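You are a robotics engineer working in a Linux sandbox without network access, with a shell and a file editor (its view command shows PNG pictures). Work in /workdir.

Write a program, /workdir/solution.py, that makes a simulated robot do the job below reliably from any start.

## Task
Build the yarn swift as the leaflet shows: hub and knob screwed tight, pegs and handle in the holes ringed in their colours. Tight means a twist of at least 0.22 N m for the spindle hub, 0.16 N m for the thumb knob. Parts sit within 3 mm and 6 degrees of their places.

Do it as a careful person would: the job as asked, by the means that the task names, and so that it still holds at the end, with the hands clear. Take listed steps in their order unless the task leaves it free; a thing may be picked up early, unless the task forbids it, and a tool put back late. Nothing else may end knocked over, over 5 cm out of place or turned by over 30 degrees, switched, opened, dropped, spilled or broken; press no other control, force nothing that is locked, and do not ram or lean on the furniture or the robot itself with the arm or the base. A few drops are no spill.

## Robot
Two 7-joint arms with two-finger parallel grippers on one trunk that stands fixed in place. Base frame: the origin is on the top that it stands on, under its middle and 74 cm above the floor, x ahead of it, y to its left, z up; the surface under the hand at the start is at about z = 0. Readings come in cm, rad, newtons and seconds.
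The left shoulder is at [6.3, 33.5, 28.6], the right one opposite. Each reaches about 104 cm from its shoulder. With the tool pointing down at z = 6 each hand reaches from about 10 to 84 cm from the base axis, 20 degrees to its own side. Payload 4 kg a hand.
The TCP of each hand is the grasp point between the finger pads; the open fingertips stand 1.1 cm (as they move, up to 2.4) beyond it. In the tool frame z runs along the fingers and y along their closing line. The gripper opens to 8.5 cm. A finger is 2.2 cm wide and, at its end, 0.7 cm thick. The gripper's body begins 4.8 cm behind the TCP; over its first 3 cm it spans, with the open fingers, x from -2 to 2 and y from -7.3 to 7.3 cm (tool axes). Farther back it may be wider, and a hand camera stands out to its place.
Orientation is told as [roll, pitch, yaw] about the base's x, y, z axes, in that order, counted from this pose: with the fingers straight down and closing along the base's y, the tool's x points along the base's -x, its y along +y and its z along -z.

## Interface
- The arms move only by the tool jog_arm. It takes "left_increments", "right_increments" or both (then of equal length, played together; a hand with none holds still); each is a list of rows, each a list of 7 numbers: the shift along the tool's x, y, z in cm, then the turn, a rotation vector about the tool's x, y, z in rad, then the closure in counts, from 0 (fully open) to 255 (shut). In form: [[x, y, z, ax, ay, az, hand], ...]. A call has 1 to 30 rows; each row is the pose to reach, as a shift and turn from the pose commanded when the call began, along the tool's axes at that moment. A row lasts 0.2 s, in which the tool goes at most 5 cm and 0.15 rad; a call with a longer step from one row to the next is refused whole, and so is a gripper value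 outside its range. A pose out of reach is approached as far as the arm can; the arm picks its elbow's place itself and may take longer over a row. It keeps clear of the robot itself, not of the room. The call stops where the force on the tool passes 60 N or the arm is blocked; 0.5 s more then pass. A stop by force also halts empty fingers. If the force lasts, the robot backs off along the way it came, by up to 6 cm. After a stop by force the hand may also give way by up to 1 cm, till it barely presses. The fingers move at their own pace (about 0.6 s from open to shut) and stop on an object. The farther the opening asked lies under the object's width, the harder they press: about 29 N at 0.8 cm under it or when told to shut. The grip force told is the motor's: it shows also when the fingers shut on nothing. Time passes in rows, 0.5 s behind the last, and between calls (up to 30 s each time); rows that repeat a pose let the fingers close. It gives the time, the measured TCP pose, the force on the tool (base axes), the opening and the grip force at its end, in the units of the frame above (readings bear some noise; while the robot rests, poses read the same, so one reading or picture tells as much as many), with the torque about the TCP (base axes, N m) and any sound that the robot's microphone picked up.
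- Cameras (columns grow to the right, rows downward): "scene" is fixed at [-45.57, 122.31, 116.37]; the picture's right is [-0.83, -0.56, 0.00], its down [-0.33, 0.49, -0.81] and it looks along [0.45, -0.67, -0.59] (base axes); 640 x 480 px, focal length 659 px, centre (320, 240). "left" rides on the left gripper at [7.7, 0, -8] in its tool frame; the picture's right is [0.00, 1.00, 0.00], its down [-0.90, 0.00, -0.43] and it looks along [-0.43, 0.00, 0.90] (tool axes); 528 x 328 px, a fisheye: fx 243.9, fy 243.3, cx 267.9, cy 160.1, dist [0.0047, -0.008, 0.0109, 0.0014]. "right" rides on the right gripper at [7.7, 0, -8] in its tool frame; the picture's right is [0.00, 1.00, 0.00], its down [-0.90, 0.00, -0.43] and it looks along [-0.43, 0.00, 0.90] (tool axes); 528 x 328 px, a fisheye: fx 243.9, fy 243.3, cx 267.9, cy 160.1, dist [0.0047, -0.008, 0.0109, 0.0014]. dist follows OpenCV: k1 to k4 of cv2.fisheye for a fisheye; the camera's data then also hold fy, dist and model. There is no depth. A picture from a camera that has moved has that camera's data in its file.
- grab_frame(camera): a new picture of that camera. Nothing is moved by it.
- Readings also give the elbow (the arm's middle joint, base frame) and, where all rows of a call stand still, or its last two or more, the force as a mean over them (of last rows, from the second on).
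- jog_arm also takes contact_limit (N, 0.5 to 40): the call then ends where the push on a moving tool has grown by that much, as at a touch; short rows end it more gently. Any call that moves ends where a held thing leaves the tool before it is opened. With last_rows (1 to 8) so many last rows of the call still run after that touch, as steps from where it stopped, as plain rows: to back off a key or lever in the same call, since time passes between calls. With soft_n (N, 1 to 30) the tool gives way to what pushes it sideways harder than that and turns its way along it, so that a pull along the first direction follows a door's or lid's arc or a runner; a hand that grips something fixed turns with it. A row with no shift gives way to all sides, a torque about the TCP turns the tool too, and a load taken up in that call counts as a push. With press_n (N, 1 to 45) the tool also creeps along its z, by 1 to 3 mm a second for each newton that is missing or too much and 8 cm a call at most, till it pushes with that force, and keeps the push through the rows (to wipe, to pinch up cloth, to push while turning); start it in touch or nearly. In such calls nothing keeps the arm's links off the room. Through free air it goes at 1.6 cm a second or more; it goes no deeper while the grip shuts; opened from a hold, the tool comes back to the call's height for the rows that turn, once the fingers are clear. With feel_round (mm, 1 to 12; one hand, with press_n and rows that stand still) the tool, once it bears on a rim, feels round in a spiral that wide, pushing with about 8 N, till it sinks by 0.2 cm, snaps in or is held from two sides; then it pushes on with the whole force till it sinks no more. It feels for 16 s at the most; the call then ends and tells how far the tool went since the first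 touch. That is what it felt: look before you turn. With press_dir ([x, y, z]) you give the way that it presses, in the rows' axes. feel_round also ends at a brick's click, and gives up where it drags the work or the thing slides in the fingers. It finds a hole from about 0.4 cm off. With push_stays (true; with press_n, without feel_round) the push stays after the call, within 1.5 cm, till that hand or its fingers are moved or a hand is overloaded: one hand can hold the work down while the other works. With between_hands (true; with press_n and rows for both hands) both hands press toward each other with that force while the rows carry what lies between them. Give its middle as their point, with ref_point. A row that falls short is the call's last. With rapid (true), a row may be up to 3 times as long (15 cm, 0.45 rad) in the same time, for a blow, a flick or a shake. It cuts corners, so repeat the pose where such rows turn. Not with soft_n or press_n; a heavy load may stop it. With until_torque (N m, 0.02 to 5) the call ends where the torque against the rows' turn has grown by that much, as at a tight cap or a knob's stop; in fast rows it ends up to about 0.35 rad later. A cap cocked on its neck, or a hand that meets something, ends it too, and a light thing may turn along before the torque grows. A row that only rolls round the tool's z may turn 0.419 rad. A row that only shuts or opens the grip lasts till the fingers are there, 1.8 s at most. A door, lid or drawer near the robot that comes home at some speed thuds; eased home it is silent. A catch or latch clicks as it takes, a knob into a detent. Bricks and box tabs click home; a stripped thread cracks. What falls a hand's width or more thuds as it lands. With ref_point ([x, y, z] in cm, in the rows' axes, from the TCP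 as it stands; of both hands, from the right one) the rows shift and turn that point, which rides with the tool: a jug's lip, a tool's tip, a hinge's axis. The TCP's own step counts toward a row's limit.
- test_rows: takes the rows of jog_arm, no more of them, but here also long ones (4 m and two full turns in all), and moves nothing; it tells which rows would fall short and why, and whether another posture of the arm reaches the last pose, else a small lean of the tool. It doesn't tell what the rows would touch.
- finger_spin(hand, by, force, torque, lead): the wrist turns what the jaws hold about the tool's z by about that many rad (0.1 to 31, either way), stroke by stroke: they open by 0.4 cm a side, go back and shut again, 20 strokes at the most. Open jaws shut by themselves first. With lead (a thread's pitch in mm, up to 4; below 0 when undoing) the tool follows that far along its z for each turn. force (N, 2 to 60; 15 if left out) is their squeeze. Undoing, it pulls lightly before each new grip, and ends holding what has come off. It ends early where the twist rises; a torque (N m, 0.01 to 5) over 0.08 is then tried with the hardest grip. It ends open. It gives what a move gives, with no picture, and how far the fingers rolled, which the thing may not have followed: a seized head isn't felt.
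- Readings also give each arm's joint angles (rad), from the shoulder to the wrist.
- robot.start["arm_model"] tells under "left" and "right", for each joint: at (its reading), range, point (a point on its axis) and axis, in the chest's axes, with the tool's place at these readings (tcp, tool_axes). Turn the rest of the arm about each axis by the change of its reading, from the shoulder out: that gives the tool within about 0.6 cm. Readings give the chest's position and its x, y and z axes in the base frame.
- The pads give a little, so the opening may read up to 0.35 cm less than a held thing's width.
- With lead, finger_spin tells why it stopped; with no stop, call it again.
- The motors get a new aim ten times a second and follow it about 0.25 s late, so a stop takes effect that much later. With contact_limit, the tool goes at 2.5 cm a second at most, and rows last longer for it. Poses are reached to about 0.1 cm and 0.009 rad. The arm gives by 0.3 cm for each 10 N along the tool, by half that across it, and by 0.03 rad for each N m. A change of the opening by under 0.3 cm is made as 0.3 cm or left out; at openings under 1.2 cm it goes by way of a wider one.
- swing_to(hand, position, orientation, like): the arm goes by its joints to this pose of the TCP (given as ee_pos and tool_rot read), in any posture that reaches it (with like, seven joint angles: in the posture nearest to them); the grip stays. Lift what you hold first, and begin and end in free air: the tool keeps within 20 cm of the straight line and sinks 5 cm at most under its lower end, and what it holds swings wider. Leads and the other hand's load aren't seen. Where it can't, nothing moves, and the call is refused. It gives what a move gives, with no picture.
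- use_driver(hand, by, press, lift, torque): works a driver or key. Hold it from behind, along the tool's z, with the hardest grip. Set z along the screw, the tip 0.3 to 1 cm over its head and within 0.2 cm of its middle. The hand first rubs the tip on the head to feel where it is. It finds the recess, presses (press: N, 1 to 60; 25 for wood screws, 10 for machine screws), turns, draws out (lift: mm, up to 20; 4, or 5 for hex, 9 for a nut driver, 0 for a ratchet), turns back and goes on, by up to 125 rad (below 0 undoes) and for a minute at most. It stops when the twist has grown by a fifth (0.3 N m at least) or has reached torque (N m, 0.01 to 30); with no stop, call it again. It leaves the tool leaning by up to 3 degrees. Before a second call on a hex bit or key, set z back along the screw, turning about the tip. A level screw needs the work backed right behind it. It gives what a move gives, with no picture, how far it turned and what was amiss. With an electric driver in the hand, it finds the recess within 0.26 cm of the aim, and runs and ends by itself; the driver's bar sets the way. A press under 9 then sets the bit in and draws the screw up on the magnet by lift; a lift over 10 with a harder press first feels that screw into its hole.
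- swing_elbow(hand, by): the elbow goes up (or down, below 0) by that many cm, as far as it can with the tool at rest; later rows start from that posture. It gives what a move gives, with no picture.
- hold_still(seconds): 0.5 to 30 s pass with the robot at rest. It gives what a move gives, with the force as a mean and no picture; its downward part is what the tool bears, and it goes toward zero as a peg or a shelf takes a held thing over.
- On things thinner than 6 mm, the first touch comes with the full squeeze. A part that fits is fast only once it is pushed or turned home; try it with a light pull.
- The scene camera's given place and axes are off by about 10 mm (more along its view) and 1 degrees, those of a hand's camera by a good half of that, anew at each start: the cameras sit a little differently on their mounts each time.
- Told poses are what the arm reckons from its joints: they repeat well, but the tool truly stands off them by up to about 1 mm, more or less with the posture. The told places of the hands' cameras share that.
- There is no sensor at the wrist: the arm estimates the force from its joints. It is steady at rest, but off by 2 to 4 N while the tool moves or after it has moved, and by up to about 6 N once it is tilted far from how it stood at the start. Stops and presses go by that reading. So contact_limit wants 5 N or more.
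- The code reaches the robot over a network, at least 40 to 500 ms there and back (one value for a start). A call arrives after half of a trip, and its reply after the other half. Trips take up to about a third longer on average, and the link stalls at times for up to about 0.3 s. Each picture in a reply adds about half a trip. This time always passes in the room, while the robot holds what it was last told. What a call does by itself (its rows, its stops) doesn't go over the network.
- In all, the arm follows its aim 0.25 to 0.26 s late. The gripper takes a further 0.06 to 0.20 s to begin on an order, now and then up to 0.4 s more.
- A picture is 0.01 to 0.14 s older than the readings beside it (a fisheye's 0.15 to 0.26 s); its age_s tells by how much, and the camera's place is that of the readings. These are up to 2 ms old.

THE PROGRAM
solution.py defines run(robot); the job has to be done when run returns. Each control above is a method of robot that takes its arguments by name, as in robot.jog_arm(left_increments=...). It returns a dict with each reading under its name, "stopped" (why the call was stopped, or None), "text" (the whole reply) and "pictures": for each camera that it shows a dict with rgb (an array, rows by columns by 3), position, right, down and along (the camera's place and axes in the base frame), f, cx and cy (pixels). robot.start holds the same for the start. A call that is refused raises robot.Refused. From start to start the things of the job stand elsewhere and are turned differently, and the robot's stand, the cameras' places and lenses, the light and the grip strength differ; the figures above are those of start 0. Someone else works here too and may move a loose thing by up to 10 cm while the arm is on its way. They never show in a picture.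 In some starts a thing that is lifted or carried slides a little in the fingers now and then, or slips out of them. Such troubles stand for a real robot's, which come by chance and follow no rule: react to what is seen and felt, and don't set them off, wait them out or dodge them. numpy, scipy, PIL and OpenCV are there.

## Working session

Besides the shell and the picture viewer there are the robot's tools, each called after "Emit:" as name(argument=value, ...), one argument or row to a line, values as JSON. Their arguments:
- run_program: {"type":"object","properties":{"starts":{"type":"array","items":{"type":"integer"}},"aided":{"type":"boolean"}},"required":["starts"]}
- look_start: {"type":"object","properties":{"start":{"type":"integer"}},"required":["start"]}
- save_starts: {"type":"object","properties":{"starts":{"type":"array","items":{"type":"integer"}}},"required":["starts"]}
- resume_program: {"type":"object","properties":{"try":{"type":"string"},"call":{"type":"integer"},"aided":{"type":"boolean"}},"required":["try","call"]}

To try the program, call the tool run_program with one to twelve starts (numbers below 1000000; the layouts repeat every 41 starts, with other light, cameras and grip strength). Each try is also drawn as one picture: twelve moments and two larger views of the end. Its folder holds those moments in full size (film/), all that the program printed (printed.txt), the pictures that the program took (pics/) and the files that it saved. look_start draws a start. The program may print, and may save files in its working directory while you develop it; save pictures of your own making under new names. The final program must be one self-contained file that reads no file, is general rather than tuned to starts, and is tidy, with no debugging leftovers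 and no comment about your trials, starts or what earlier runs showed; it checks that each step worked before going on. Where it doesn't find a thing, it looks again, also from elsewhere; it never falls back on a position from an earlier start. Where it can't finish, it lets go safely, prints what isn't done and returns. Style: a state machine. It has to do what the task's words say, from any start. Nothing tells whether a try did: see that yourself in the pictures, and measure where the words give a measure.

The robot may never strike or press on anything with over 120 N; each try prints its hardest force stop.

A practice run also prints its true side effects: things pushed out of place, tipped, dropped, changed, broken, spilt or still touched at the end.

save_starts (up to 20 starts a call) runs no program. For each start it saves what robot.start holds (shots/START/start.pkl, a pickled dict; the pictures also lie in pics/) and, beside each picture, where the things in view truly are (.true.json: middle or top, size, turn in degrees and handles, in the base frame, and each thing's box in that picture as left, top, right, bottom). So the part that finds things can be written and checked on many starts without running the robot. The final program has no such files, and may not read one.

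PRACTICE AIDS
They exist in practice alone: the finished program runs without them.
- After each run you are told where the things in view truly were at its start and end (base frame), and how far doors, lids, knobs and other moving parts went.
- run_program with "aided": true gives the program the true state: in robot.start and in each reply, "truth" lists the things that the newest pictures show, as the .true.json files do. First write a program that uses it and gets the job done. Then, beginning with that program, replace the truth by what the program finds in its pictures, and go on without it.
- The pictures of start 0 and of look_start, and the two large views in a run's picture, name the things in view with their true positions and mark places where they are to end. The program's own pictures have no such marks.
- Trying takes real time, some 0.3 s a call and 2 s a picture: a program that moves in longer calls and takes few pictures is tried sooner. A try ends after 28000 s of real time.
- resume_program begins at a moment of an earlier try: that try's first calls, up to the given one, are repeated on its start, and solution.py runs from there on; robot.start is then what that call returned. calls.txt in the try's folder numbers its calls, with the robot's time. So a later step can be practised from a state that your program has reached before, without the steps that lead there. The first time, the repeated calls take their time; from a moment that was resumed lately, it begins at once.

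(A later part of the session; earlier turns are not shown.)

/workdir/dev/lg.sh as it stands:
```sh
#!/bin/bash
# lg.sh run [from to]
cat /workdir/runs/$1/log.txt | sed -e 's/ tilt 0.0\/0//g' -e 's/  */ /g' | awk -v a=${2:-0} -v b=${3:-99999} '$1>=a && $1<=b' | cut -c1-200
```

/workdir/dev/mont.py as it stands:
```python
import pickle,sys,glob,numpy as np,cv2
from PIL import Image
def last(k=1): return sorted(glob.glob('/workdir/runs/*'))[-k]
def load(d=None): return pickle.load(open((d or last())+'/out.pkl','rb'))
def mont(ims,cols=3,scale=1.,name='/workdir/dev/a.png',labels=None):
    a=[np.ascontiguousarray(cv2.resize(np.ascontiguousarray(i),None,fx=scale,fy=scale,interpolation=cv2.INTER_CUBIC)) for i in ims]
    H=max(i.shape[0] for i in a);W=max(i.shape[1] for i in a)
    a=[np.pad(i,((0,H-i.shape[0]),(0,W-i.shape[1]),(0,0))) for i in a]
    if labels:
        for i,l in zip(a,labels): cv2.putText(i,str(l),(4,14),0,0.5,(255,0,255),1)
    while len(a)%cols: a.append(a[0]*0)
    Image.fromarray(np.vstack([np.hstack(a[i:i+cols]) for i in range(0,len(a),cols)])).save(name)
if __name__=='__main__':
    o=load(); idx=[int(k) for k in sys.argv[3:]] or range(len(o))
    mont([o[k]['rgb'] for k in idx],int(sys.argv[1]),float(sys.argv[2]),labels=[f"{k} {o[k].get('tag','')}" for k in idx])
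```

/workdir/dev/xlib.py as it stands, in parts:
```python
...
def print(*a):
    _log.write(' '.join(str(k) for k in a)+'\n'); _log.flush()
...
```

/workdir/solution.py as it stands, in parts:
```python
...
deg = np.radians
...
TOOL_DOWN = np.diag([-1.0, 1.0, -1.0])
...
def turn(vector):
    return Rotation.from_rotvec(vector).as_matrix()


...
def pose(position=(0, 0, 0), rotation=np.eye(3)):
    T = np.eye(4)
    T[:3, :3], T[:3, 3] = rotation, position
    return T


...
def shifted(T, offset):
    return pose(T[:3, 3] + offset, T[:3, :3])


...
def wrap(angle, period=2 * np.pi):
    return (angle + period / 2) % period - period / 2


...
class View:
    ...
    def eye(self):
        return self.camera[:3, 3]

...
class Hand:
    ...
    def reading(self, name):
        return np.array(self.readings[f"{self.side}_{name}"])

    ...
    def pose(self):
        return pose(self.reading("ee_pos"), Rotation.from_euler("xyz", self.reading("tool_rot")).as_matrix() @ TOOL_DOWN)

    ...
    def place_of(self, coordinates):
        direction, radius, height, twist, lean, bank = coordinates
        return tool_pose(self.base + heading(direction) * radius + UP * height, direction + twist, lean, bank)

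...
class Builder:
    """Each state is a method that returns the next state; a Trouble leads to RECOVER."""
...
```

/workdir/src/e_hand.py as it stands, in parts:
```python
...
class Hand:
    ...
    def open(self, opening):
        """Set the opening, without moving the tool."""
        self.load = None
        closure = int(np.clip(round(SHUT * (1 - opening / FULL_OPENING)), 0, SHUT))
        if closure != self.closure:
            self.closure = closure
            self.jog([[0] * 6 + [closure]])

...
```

```bash
cd /workdir/dev; cat > j1.py <<'EOF'
from dv import *
np.set_printoptions(precision=2,suppress=True,linewidth=200)
run,h,a,b=sys.argv[1],sys.argv[2],float(sys.argv[3]),float(sys.argv[4])
for p in load('/workdir/runs/'+run):
    if a<=p['t']<=b and p['hand']==h: st=p['st']; print('%.0f'%p['t'],np.array(st[h+'_joint angles']),'elbow',np.round(st[h+'_elbow']),'tcp',np.round(st[h+'_ee_pos']),np.round(np.degrees(st[h+'_tool_rot'])))
EOF
python3 j1.py 030_start6 right 0 240; echo; python3 j1.py 030_start11 left 0 290; echo; python3 j1.py 030_start16 left 0 290; python3 -c "
import pickle,numpy as np
s=pickle.load(open('/workdir/shots/0/start.pkl','rb'))
for h in('left','right'):
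  for k,v in s['arm_model'][h].items(): print(h,k,v)
"; cd ..; dev/lg.sh 030_start11 215 266 | cut -c1-220
```

```text
3 [-0.04  0.04 -0.45  1.4   0.02  1.71  1.55] elbow [  8. -34.  71.] tcp [ 36. -21.  44.] [  0.  -0. -68.]
8 [ 0.01  0.04 -0.38  1.39  0.02  1.71 -0.01] elbow [  8. -34.  71.] tcp [ 36. -21.  44.] [  -0.   -0. -158.]
12 [ 0.07  0.04 -0.32  1.4   0.01  1.7  -1.58] elbow [  7. -34.  71.] tcp [ 36. -21.  44.] [ -0.   0. 112.]
61 [ 1.08  0.68 -0.36  1.71  0.31  0.81 -2.27] elbow [ 19. -10.  61.] tcp [18. 13.  9.] [ -0.   0. 140.]
65 [ 0.83  0.65 -0.79  1.59  0.5   1.12 -1.12] elbow [ 23. -15.  62.] tcp [18. 13. 18.] [   0.    0. -145.]
69 [ 0.73  0.92 -1.03  1.69  0.89  1.07 -0.04] elbow [ 31. -11.  54.] tcp [18. 13.  9.] [ -0.   0. -65.]
73 [ 0.64  1.02 -1.33  1.65  1.02  1.32  1.17] elbow [ 35. -13.  51.] tcp [18. 13. 13.] [ 0.  0. 10.]
83 [ 0.6   1.04 -1.23  1.66  1.03  1.24  0.87] elbow [ 36. -14.  50.] tcp [22. 12. 10.] [ -0.   0. -12.]
102 [ 0.84  0.8  -0.59  1.73  0.6   0.79 -1.55] elbow [ 26. -11.  58.] tcp [23. 11.  5.] [  -1.    0. -170.]
110 [ 0.83  0.73 -0.62  1.7   0.53  0.89 -1.5 ] elbow [ 25. -13.  60.] tcp [22. 11. 10.] [   0.    0. -170.]
172 [ 0.71  0.84 -0.44  1.61 -0.34  0.32 -2.03] elbow [ 30. -13.  57.] tcp [31. 27. 10.] [ -0. -35. 101.]
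192 [ 1.81  1.32  1.12  2.04  0.41 -0.73 -1.46] elbow [-3.  7. 39.] tcp [43. 19.  5.] [   0.   55. -139.]
200 [ 1.81  1.16  1.13  2.04  0.55 -0.66 -1.45] elbow [-2.  5. 45.] tcp [43. 19.  9.] [  -0.   54. -140.]
206 [ 1.29  1.13  1.    0.92  2.27 -1.44 -2.39] elbow [17.  4. 46.] tcp [44. 20. 11.] [   0.   -0. -105.]
219 [ 1.7   0.81  0.92  1.66  2.42 -1.05 -1.6 ] elbow [ 3. -2. 57.] tcp [26. 12. 10.] [ -0.  -0. -60.]
221 [ 1.68  0.83  0.89  1.68  2.38 -1.01 -1.57] elbow [ 3. -2. 57.] tcp [26. 12.  9.] [ -0.   1. -60.]

4 [ 0.53  0.02  0.16  1.42 -0.    1.7  -1.56] elbow [ 7. 33. 71.] tcp [36. 21. 44.] [   0.    0. -112.]
8 [ 0.49  0.03  0.12  1.41 -0.    1.71  0.01] elbow [ 7. 33. 71.] tcp [36. 21. 44.] [ -0.  -0. 158.]
12 [ 0.44  0.03  0.07  1.41 -0.    1.71  1.58] elbow [ 7. 33. 71.] tcp [36. 21. 44.] [ 0.  0. 68.]
30 [ 0.87  0.4  -0.2   2.25  0.17  0.5   1.84] elbow [17. 21. 67.] tcp [22.  6.  9.] [-0. -0.  5.]
33 [ 1.1   0.18  0.08  2.12 -0.02  0.84  0.72] elbow [10. 27. 70.] tcp [22.  6. 18.] [-0.  0. 81.]
37 [ 1.29  0.39  0.34  2.26 -0.27  0.52 -0.41] elbow [11. 17. 67.] tcp [22.  6.  9.] [  0.  -0. 161.]
41 [ 1.65  0.35  0.79  2.22 -0.38  0.71 -1.57] elbow [ 6. 18. 68.] tcp [22.  6. 13.] [  -0.   -0. -124.]
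171 [ 1.6  -1.08  2.01  1.76  0.51  1.33 -1.08] elbow [ 8. 70. 49.] tcp [32. 52. 10.] [  -0.  -35. -105.]
186 [ 2.28 -1.11  2.44  2.34  2.61  1.39 -2.62] elbow [32. 60. 48.] tcp [53. 59.  5.] [   0.   55. -136.]
193 [ 2.2  -1.02  2.3   2.37  2.5   1.36 -2.51] elbow [28. 61. 51.] tcp [53. 59.  9.] [  -0.   55. -136.]
198 [ 2.03 -1.08  1.94  1.43  1.01  1.31 -0.94] elbow [24. 65. 49.] tcp [54. 60. 11.] [   0.    0. -135.]
214 [ 2.96 -0.72  1.87  2.26  0.95  0.9  -1.99] elbow [33. 36. 60.] tcp [29. 12. 10.] [  -0.    0. -164.]
217 [ 3.02 -0.73  1.94  2.29  1.03  0.85 -2.08] elbow [34. 35. 60.] tcp [29. 12.  9.] [   0.    1. -164.]
258 [ 2.71 -0.6   1.47  2.07  0.65  1.21 -2.34] elbow [28. 42. 64.] tcp [29. 12. 22.] [   0.   -0. -132.]
262 [ 2.88 -1.    1.19  2.06  0.89  1.59 -1.18] elbow [40. 41. 52.] tcp [29. 12. 22.] [  0.  -0. 137.]
266 [ 2.9  -1.05  1.14  2.07  0.92  1.65  0.34] elbow [41. 41. 50.] tcp [29. 12. 22.] [-0. -0. 47.]
274 [ 2.92 -0.56  1.9   2.21  0.71  0.88 -1.74] elbow [28. 36. 65.] tcp [29. 12. 14.] [  -0.    0. -165.]
290 [ 2.88 -0.63  1.79  2.22  0.79  0.94 -2.63] elbow [30. 38. 63.] tcp [29. 12. 14.] [   0.    0. -120.]

5 [ 1.06  0.01  0.7   1.42 -0.01  1.71 -1.55] elbow [ 7. 33. 71.] tcp [36. 21. 44.] [   0.   -0. -112.]
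10 [ 0.98  0.02  0.62  1.42 -0.01  1.71  0.03] elbow [ 7. 32. 71.] tcp [36. 21. 44.] [ -0.  -0. 158.]
14 [ 0.91  0.01  0.55  1.42 -0.01  1.7   1.59] elbow [ 7. 33. 71.] tcp [36. 21. 44.] [-0. -0. 68.]
33 [ 1.11  0.65  0.19  1.72 -0.16  0.8   2.15] elbow [18. 10. 62.] tcp [32. -7.  9.] [0. 0. 9.]
37 [ 1.35  0.56  0.58  1.62 -0.34  1.07  1.01] elbow [12. 11. 64.] tcp [32. -7. 18.] [ 0.  0. 83.]
42 [ 1.51  0.78  0.85  1.73 -0.7   0.96 -0.09] elbow [ 9.  3. 58.] tcp [32. -7.  9.] [  0.   0. 164.]
46 [ 1.67  0.86  1.2   1.7  -0.86  1.2  -1.26] elbow [ 4.  1. 56.] tcp [32. -7. 13.] [   0.    0. -121.]
127 [ 0.56  0.42  0.86  2.4  -0.34  0.75  0.62] elbow [21. 24. 67.] tcp [25. 36. 10.] [  0. -15. 178.]
140 [ 1.08  0.57  0.55  2.08 -0.22  0.81  0.65] elbow [17. 13. 64.] tcp [31. 16.  8.] [ -0. -15. 120.]
143 [ 1.06  0.61  0.52  2.09 -0.25  0.76  0.66] elbow [18. 12. 63.] tcp [31. 16.  7.] [ -0. -15. 120.]
152 [ 1.06  0.52  0.53  2.06 -0.19  0.87  0.61] elbow [17. 15. 65.] tcp [31. 16. 10.] [  0. -15. 121.]
160 [-0.38  1.18  0.8   0.89 -0.55  1.88  0.36] elbow [42. 48. 44.] tcp [45. 63. 10.] [   0.  -35. -144.]
175 [ 0.26  1.16  0.89  2.33 -2.96  1.01  2.16] elbow [44. 24. 45.] tcp [55. 59.  5.] [   0.   55. -143.]
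184 [ 0.29  1.01  0.95  2.34 -2.85  0.9   2.17] elbow [41. 24. 51.] tcp [55. 59. 10.] [   0.   55. -143.]
191 [-0.85  0.92 -0.71  1.31 -2.54 -1.13  2.44] elbow [27. 58. 55.] tcp [56. 60. 11.] [   0.    0. -135.]
208 [ 0.04  0.57 -0.85  2.11 -2.49 -0.74  1.56] elbow [29. 33. 64.] tcp [34. 12. 10.] [   0.    0. -164.]
211 [-0.07  0.7  -0.88  2.02 -2.57 -0.8   1.74] elbow [33. 36. 61.] tcp [34. 12.  9.] [   0.   -8. -165.]
233 [-0.24  1.   -1.84  1.92 -2.19 -1.59  2.03] elbow [40. 43. 52.] tcp [34. 12. 22.] [  0.   0. 143.]
238 [-0.3   0.65 -1.5   1.92 -2.44 -1.25  0.79] elbow [30. 42. 62.] tcp [34. 12. 22.] [   0.    0. -127.]
242 [-0.21  0.74 -1.31  2.06 -2.3  -1.04  0.57] elbow [33. 40. 60.] tcp [34. 12. 14.] [  -0.   -1. -120.]
275 [-0.23  1.03 -1.86  1.92 -2.17 -1.63  2.01] elbow [41. 42. 51.] tcp [34. 12. 22.] [ -0.  -0. 142.]
280 [-0.3   0.69 -1.53  1.91 -2.42 -1.29  0.76] elbow [31. 42. 62.] tcp [33. 12. 22.] [  -0.    0. -127.]
285 [-0.21  0.81 -1.4   2.06 -2.22 -1.12  0.72] elbow [35. 40. 58.] tcp [33. 12. 14.] [   0.   -0. -135.]
left at [0.52465, 0.72222, -0.20857, 0.81332, 0.13683, 1.61617, 2.46563]
left range [[-3.05433, 3.05433], [-2.19911, 2.19911], [-3.05433, 3.05433], [0.03491, 2.53073], [-3.05433, 3.05433], [-2.04204, 2.04204], [-3.05433, 3.05433]]
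left point [[6.0, 33.0, -12.83], [6.27, 33.47, 0.0], [18.62, 27.05, 15.79], [30.26, 19.6, 31.66], [46.11, 6.08, 32.7], [54.35, -0.55, 33.19], [54.34, -0.58, 16.44]]
left axis [[0.0, 0.0, -1.0], [0.5009, 0.8655, 0.0], [0.5721, -0.3311, 0.7504], [0.6245, 0.7689, -0.1369], [0.7794, -0.6249, 0.0457], [0.6256, 0.7802, -0.0006], [-0.0001, -0.0008, -1.0]]
left slides [False, False, False, False, False, False, False]
left tcp [54.34, -0.59, 2.24]
left tool_axes [[-1.0, -0.0001, 0.0001], [-0.0001, 1.0, -0.0008], [-0.0001, -0.0008, -1.0]]
right at [0.4393, 0.18623, 0.92642, 1.64532, -0.15115, 1.38474, -2.6344]
right range [[-3.05433, 3.05433], [-2.19911, 2.19911], [-3.05433, 3.05433], [0.03491, 2.53073], [-3.05433, 3.05433], [-2.04204, 2.04204], [-3.05433, 3.05433]]
right point [[6.0, -33.0, -12.83], [6.23, -33.49, 0.0], [10.02, -32.41, 20.68], [13.84, -30.19, 41.26], [32.04, -39.57, 37.33], [41.15, -44.61, 35.38], [41.18, -44.6, 18.63]]
right axis [[0.0, 0.0, 1.0], [-0.4254, 0.905, 0.0], [-0.1675, -0.0787, -0.9827], [0.4556, 0.8778, -0.148], [-0.8594, 0.4771, 0.184], [0.4853, 0.8743, 0.0001], [-0.0008, 0.0004, 1.0]]
right slides [False, False, False, False, False, False, False]
right tcp [41.19, -44.61, 4.43]
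right tool_axes [[-1.0, -0.0004, -0.0008], [-0.0004, 1.0, -0.0004], [0.0008, -0.0004, -1.0]]
 216.7 hold 1.62 1.62 slid [-0.02 -0.01 0.05] -0.82 [spindle [-0.05 0.1 -0.21] tilt 1.1/1]
 216.7 swift matched 0.77 like 0.84 [studded [-0.13 0.06 -0.05] y0.1]
 218.6 over [0.03 0.05 1.12]
 220.2 lowered 0.38 [0.2 2.4 1.6]
 237.8 | ['the left tool went since the first touch: [0.24, 0.22, 0.01]'] z 7.12 F [-4.2 1.2 7.9]
 237.8 felt -0.13 [0.28 0.25]
 237.8 SCREW spindle hub
 243.9 stroke 192.17 turns 0.53 at [29.3 12.29 7.05] [-1.3 0. 9.8] [ 0.18 -0.18 -0.07] 3.55 [45.59 40.19 40.79]
 250.8 | ['left hand out of reach, approached as far as the arm can: row 25 (row 25: joint 1, 7 at its end (1 is at the shoulder); short by 0'] z 7.69 F [-0.2 -2.3 1.2]
 250.8 TROUBLE SCREW row 1 steps farther than a row can; nothing moved
 250.8 RECOVER spindle hub
 254.4 SEARCH spindle hub
```

```bash
cd /workdir; cat src/[a-h]_*.py > solution.py; cat >> solution.py <<'EOF'

def run(robot):
    b = Builder(robot); R = b.readings
    def fk(h, q):
        m = robot.start["arm_model"][h.side]; T = np.eye(4)
        for k in range(7):
            p = np.array(m["point"][k]); T = T @ pose(p) @ pose((0, 0, 0), turn(np.array(m["axis"][k]) * (q[k] - m["at"][k]))) @ pose(-p)
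        return shifted(T @ pose(m["tcp"], np.array(m["tool_axes"]).T), robot.start["chest position"])
    def show(tag, h, reply=None, t0=0):
        extra = [l[:200] for l in reply["text"].split("\n") if not l.startswith(("time_s", "left_", "right_", "chest", "left joints", "right joints", "stops so far"))] if reply else ""
        print(tag, "dt %.1f" % (R["time_s"] - t0), h.reading("joint angles"), "el", h.reading("elbow").round(), "tcp", h.pose[:3, 3].round(1), extra)
    def swing(tag, h, T, q):
        t0 = R["time_s"]
        try:
            r = robot.swing_to(hand=h.side, position=list(map(float, T[:3, 3])), orientation=list(map(float, Rotation.from_matrix(T[:3, :3] @ TOOL_DOWN).as_euler("xyz"))), like=list(map(float, q)))
            R.update(r); show(tag, h, r, t0); return True
        except robot.Refused as e: print(tag, "REFUSED", str(e)[:250])
    L, Rt = b.hands
    swing("park right", Rt, Rt.place_of([deg(-60), 36, 40, np.pi, 0, 0]), [-deg(60), 0.2, 0, 1.6, 0, 1.4, 0])
    h = L
    def canon(c): return [-h.sign * c[0], 0.2, 0, 1.6, 0, 1.4, h.sign * (np.pi - c[3])]
    for name, c in (("A", [0, 34, 40, deg(100), 0, 0]), ("B", [0, 34, 25, deg(100), 0, 0]), ("C", [0, 50, 36, deg(180), deg(50), 0]), ("D", [0, 50, 36, deg(180), deg(-50), 0])):
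        T = h.place_of(np.array(c, float)); swing(name + " go", h, T, canon(c)); q = h.reading("joint angles")
        w = q.copy(); w[4] += 2.6; w[5] *= -1; w[6] = wrap(w[6] + np.pi)
        if swing(name + " wrist flip", h, T, w): swing(name + " back", h, T, canon(c))
        s = q.copy(); s[0] += 2.6; s[1] *= -1; s[2] += 2.6
        if swing(name + " shoulder flip", h, T, s): swing(name + " back", h, T, canon(c))
    T = h.place_of(np.array([0, 34, 40, deg(180), 0, 0.0])); swing("go", h, T, canon([0, 0, 0, np.pi]))
    for by in (-15, 30, 30):
        t0 = R["time_s"]
        try: r = robot.swing_elbow(hand="left", by=by); R.update(r); show("elbow %d" % by, h, r, t0)
        except robot.Refused as e: print("elbow refused", e)
EOF
cat /tmp/ps_*.txt | grep -v "OK " | cut -c1-330 | head -40; wc -l /tmp/ps_*.txt
```

```text
0 BAD 372s/56 spind> DROPupper0 upper> TIP_ {'TIP_:upper': 7, 'SEAR:upper': 1, 'RECO:upper': 12, 'GIVE:upper': 1} {'PLAN: found no way to take the upper arm': 8, 'Not done: upper arm, bearing ring, thumb knob, skein peg, skein peg, skein peg, skein peg, winding handle': 1}
1 BAD 782s/37 thumb> spind> spind> MOVEbeari MOVEbeari DROPskein0 DROPskein0 skein>  {'PLAN: found no way to take the skein peg': 9, 'Not done: skein peg, winding handle': 1}
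11 BAD 694s/35 spind> DROPspind0 spind> MOVEbeari MOVElower DROPskein0  {'PLAN: found no way to take the skein peg': 9, 'Not done: skein peg, winding handle': 1}
13 BAD 540s/43 MOVEstudd thumb> spind> spind> DROPupper1 MOVEbeari DROPthumb0  {'PLAN: found no way to take the thumb knob': 8, 'Not done: thumb knob, skein peg, skein peg, skein peg, skein peg, winding handle': 1}
19 BAD 659s/32 MOVEcross spind> MOVEthumb DROPskein0 TURN  {'PLAN: found no way to take the skein peg': 9, 'Not done: skein peg, winding handle': 1}
29 BAD 701s/33 spind> DROPspind0 spind> DROPskein0 TURN  {'PLAN: found no way to take the skein peg': 9, 'Not done: skein peg, winding handle': 1}
8 BAD 666s/34 spind> MOVEbeari DROPbeari1 DROPskein0  {'PLAN: found no way to take the skein peg': 9, 'Not done: skein peg, winding handle': 1}
10 BAD 169s/20 spind> DROPspind0  {'PLAN: found no way to take the spindle hub': 8, 'Not done: spindle hub, bearing ring, lower arm, upper arm, bearing ring, thumb knob, skein peg, skein peg, skein peg, skein peg, winding handle': 1}
11 BAD 697s/38 MOVEcross MOVEspind spind> DROPlower1 DROPskein0 TURN  {'PLAN: found no way to take the skein peg': 9, 'Not done: skein peg, winding handle': 1}
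   30 /tmp/ps_m1.txt
   30 /tmp/ps_mvs3.txt
   30 /tmp/ps_n1.txt
   30 /tmp/ps_vs1.txt
   30 /tmp/ps_vs2.txt
   30 /tmp/ps_vs4.txt
  180 total
```

Emit:
run_program(
  starts=[0],
  aided=true,
)

```text
start 0: the program ran to its end; ended at 95 s after 22 calls; force stops 0; side effects: none; picture: runs/031_start0/film.png
truly, at the start (base frame, cm): studded foot bar middle [25.3, -2.8, 2.1], turned -14.0 degrees; cross foot bar middle [31.9, 12.0, 1.4], turned -162.0 degrees; bearing ring middle [50.9, 36.4, 0.4], turned 87.0 degrees; bearing ring middle [17.7, 36.9, 0.4], turned 12.0 degrees; lower arm middle [35.7, 29.6, 1.1], turned 179.0 degrees; upper arm middle [28.6, -20.1, 1.1], turned -16.0 degrees; skein peg middle [28.7, -31.2, 5.8], turned 2.0 degrees; skein peg middle [33.2, -31.1, 5.8], turned 2.0 degrees; skein peg middle [37.7, -30.9, 5.8], turned 2.0 degrees; skein peg middle [42.2, -30.8, 5.8], turned 2.0 degrees; winding handle middle [17.9, -33.0, 2.7], turned 123.0 degrees; spindle hub middle [40.5, 43.2, 1.8], turned 40.0 degrees; thumb knob middle [24.0, -41.6, 1.2], turned 84.0 degrees; yarn swift leaflet middle [65.6, 1.3, 13.3], turned -87.0 degrees; peg block middle [33.2, -31.1, 1.2], turned -88.0 degrees
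truly, at the end (base frame, cm): studded foot bar middle [25.3, -2.8, 2.1], turned -14.0 degrees; cross foot bar middle [31.9, 12.0, 1.4], turned -162.0 degrees; bearing ring middle [50.9, 36.4, 0.4], turned 87.0 degrees; bearing ring middle [17.7, 36.9, 0.4], turned 12.0 degrees; lower arm middle [35.7, 29.6, 1.1], turned 179.0 degrees; upper arm middle [28.6, -20.1, 1.1], turned -16.0 degrees; skein peg middle [28.7, -31.2, 5.8], turned 2.0 degrees; skein peg middle [33.2, -31.1, 5.8], turned 2.0 degrees; skein peg middle [37.7, -30.9, 5.8], turned 2.0 degrees; skein peg middle [42.2, -30.8, 5.8], turned 2.0 degrees; winding handle middle [17.9, -33.0, 2.7], turned 123.0 degrees; spindle hub middle [40.5, 43.2, 1.8], turned 40.0 degrees; thumb knob middle [24.0, -41.6, 1.2], turned 84.0 degrees
park right dt 8.5 [-1.    0.11  0.06  1.45 -0.01  1.59  0.01] el [  8. -37.  70.] tcp [ 24.  -64.2  40. ] []
A go dt 4.3 [0.03 0.06 0.04 1.5  0.   1.58 1.4 ] el [ 9. 34. 71.] tcp [40. 33. 40.] []
A wrist flip REFUSED it found no way there; nothing moved
A shoulder flip dt 7.8 [ 0.26  0.06  0.28  1.5  -0.01  1.58  1.42] el [ 9. 33. 71.] tcp [40. 33. 40.] []
A back dt 1.8 [ 0.08  0.06  0.09  1.5  -0.    1.58  1.41] el [ 9. 33. 71.] tcp [40. 33. 40.] []
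B go dt 2.5 [-0.03  0.14 -0.04  1.9   0.01  1.1   1.39] el [12. 34. 70.] tcp [40. 33. 25.] []
B wrist flip dt 11.4 [ 0.52  0.15  0.6   1.92  3.04 -1.1  -1.62] el [12. 30. 70.] tcp [39.9 33.  25. ] []
B back dt 11.0 [-0.1   0.14 -0.11  1.9   0.02  1.1   1.37] el [12. 34. 70.] tcp [40. 33. 25.] []
B shoulder flip dt 7.5 [ 2.43 -0.16  2.4   1.93  0.12  1.09  1.32] el [12. 36. 70.] tcp [40.  33.1 25. ] []
B back dt 7.4 [-0.02  0.14 -0.02  1.9   0.01  1.1   1.39] el [12. 34. 70.] tcp [40.  33.  24.9] []
C go dt 6.5 [ 1.07 -0.11  1.    2.12  0.5   0.23 -0.47] el [ 5. 37. 70.] tcp [56.1 33.  36. ] []
C wrist flip dt 2.1 [ 0.74 -0.07  0.71  2.11  0.26  0.22 -0.24] el [ 5. 35. 71.] tcp [56. 33. 36.] []
C back dt 2.2 [ 1.04 -0.11  0.98  2.12  0.48  0.23 -0.45] el [ 5. 37. 71.] tcp [56. 33. 36.] []
C shoulder flip dt 2.7 [ 1.46 -0.27  1.24  2.12  1.05  0.39 -0.96] el [ 6. 43. 69.] tcp [56. 33. 36.] []
C back dt 2.7 [ 1.07 -0.11  1.    2.12  0.51  0.24 -0.47] el [ 5. 37. 70.] tcp [56. 33. 36.] []
D go REFUSED it found no way there; nothing moved
D wrist flip REFUSED it found no way there; nothing moved
D shoulder flip REFUSED it found no way there; nothing moved
go dt 6.2 [ 0.15  0.06  0.17  1.5  -0.01  1.58  0.02] el [ 9. 33. 71.] tcp [40. 33. 40.] []
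elbow -15 dt 5.1 [ 1.03  0.71  2.08  1.52 -0.65  1.93  0.92] el [22. 10. 60.] tcp [40. 33. 40.] ['left hand out of reach, approached as far as the arm can: row 1']
elbow 30 dt 4.3 [ 0.52  0.05  0.57  1.51 -0.03  1.58  0.05] el [ 9. 32. 71.] tcp [40. 33. 40.] ['left hand out of reach, approached as far as the arm can: row 1']
elbow 30 dt 1.2 [ 0.52  0.05  0.57  1.51 -0.03  1.58  0.05] el [ 9. 32. 71.] tcp [40. 33. 40.] ['left hand out of reach, approached as far as the arm can: row 1']
```

```bash
cd /workdir; cat runs/031_start0/calls.txt; ls runs/031_start0/film; cat > dev/j2.py <<'EOF'
from dv import *
np.set_printoptions(precision=2,suppress=True,linewidth=200)
for run in sorted(glob.glob('/workdir/runs/029*')+glob.glob('/workdir/runs/030*')):
    o=load(run); out=[]
    for h in('left','right'):
        J=np.array([p['st'][h+'_joint angles'] for p in o if p['hand']==h]); E=np.array([p['st'][h+'_elbow'] for p in o if p['hand']==h])
        out.append('%s n%3d sh%3d wr%3d back%2d j3>1 %3d  max|j3| %.1f min el %.0f'%(h[0],len(J),(abs(J[:,2])>1.6).sum(),((abs(J[:,4])>1.6)&(J[:,5]<0)).sum(),((abs(J[:,4])>1.6)^(J[:,5]<0)).sum(),(abs(J[:,2])>1).sum(),abs(J[:,2]).max(),E[:,2].min()))
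    print(run[-12:].ljust(12),' | '.join(out))
EOF
cd dev; python3 j2.py
```

```text
1 8.5 s swing_to
2 12.8 s swing_to
3 20.6 s swing_to
4 22.4 s swing_to
5 24.9 s swing_to
6 36.3 s swing_to
7 47.3 s swing_to
8 54.8 s swing_to
9 62.2 s swing_to
10 68.7 s swing_to
11 70.8 s swing_to
12 73.0 s swing_to
13 75.7 s swing_to
14 78.4 s swing_to
15 84.6 s swing_to
16 89.7 s swing_elbow
17 94.0 s swing_elbow
18 95.2 s swing_elbow
00_0s.png
01_9s.png
02_21s.png
03_36s.png
04_47s.png
05_55s.png
06_69s.png
07_76s.png
08_85s.png
09_90s.png
10_95s.png
11_95s.png
s/029_start1 l n 22 sh  0 wr  0 back 0 j3>1   5  max|j3| 1.3 min el 53 | r n 91 sh  1 wr  0 back 0 j3>1  20  max|j3| 1.6 min el 47
/029_start14 l n103 sh  0 wr  0 back 2 j3>1   2  max|j3| 1.0 min el 48 | r n 80 sh  0 wr  0 back 0 j3>1   7  max|j3| 1.2 min el 54
/029_start19 l n 49 sh  0 wr  0 back 0 j3>1  21  max|j3| 1.6 min el 50 | r n 62 sh  2 wr  0 back 2 j3>1  48  max|j3| 1.7 min el 40
s/029_start2 l n 31 sh  0 wr  0 back 0 j3>1  10  max|j3| 1.4 min el 54 | r n  3 sh  0 wr  0 back 0 j3>1   1  max|j3| 1.0 min el 71
/029_start23 l n 57 sh  1 wr  0 back 2 j3>1  13  max|j3| 1.7 min el 42 | r n 41 sh  0 wr  0 back 0 j3>1   3  max|j3| 1.3 min el 50
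s/029_start5 l n 76 sh  3 wr  0 back 0 j3>1  25  max|j3| 1.7 min el 48 | r n 99 sh  2 wr  0 back 0 j3>1  61  max|j3| 1.7 min el 37
s/029_start7 l n 61 sh  0 wr  0 back 2 j3>1   3  max|j3| 1.2 min el 46 | r n 56 sh  0 wr  0 back 0 j3>1  18  max|j3| 1.3 min el 51
s/029_start9 l n 47 sh  0 wr  0 back 1 j3>1   4  max|j3| 1.1 min el 43 | r n 48 sh  1 wr  0 back 0 j3>1  13  max|j3| 1.7 min el 54
/030_start10 l n 30 sh  0 wr  0 back 0 j3>1   4  max|j3| 1.1 min el 56 | r n 96 sh  7 wr  0 back 2 j3>1  58  max|j3| 1.8 min el 25
/030_start11 l n 23 sh 13 wr  0 back 2 j3>1  16  max|j3| 2.4 min el 48 | r n 17 sh  0 wr  0 back 1 j3>1   0  max|j3| 1.0 min el 44
/030_start13 l n 73 sh  0 wr  0 back 2 j3>1   7  max|j3| 1.3 min el 49 | r n 20 sh  0 wr  0 back 0 j3>1   3  max|j3| 1.4 min el 54
/030_start14 l n 48 sh  0 wr  0 back 2 j3>1   2  max|j3| 1.0 min el 51 | r n 45 sh  0 wr  0 back 0 j3>1   0  max|j3| 0.8 min el 53
/030_start16 l n 35 sh  6 wr 21 back 2 j3>1  19  max|j3| 1.9 min el 44 | r n 10 sh  0 wr  0 back 0 j3>1   1  max|j3| 1.3 min el 50
/030_start17 l n 45 sh  0 wr  0 back 0 j3>1   5  max|j3| 1.5 min el 52 | r n 56 sh  0 wr  0 back 0 j3>1   0  max|j3| 1.0 min el 40
/030_start18 l n 31 sh  0 wr  0 back 0 j3>1   2  max|j3| 1.2 min el 48 | r n 54 sh  0 wr  0 back 0 j3>1  10  max|j3| 1.4 min el 53
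s/030_start2 l n 46 sh  0 wr  0 back 2 j3>1   1  max|j3| 1.4 min el 49 | r n 62 sh  9 wr  0 back 0 j3>1  16  max|j3| 2.3 min el 42
s/030_start4 l n  7 sh  0 wr  0 back 0 j3>1   0  max|j3| 1.0 min el 62 | r n 91 sh  0 wr  0 back 2 j3>1   1  max|j3| 1.1 min el 46
s/030_start5 l n 32 sh  3 wr  0 back 0 j3>1  25  max|j3| 1.7 min el 43 | r n 62 sh  2 wr  0 back 0 j3>1  43  max|j3| 1.6 min el 37
s/030_start6 l n 11 sh  0 wr  0 back 0 j3>1   7  max|j3| 1.5 min el 47 | r n 16 sh  0 wr  3 back 2 j3>1   5  max|j3| 1.3 min el 39
s/030_start8 l n 59 sh  0 wr  0 back 2 j3>1   9  max|j3| 1.3 min el 35 | r n 42 sh  0 wr  0 back 0 j3>1   0  max|j3| 0.7 min el 52
```

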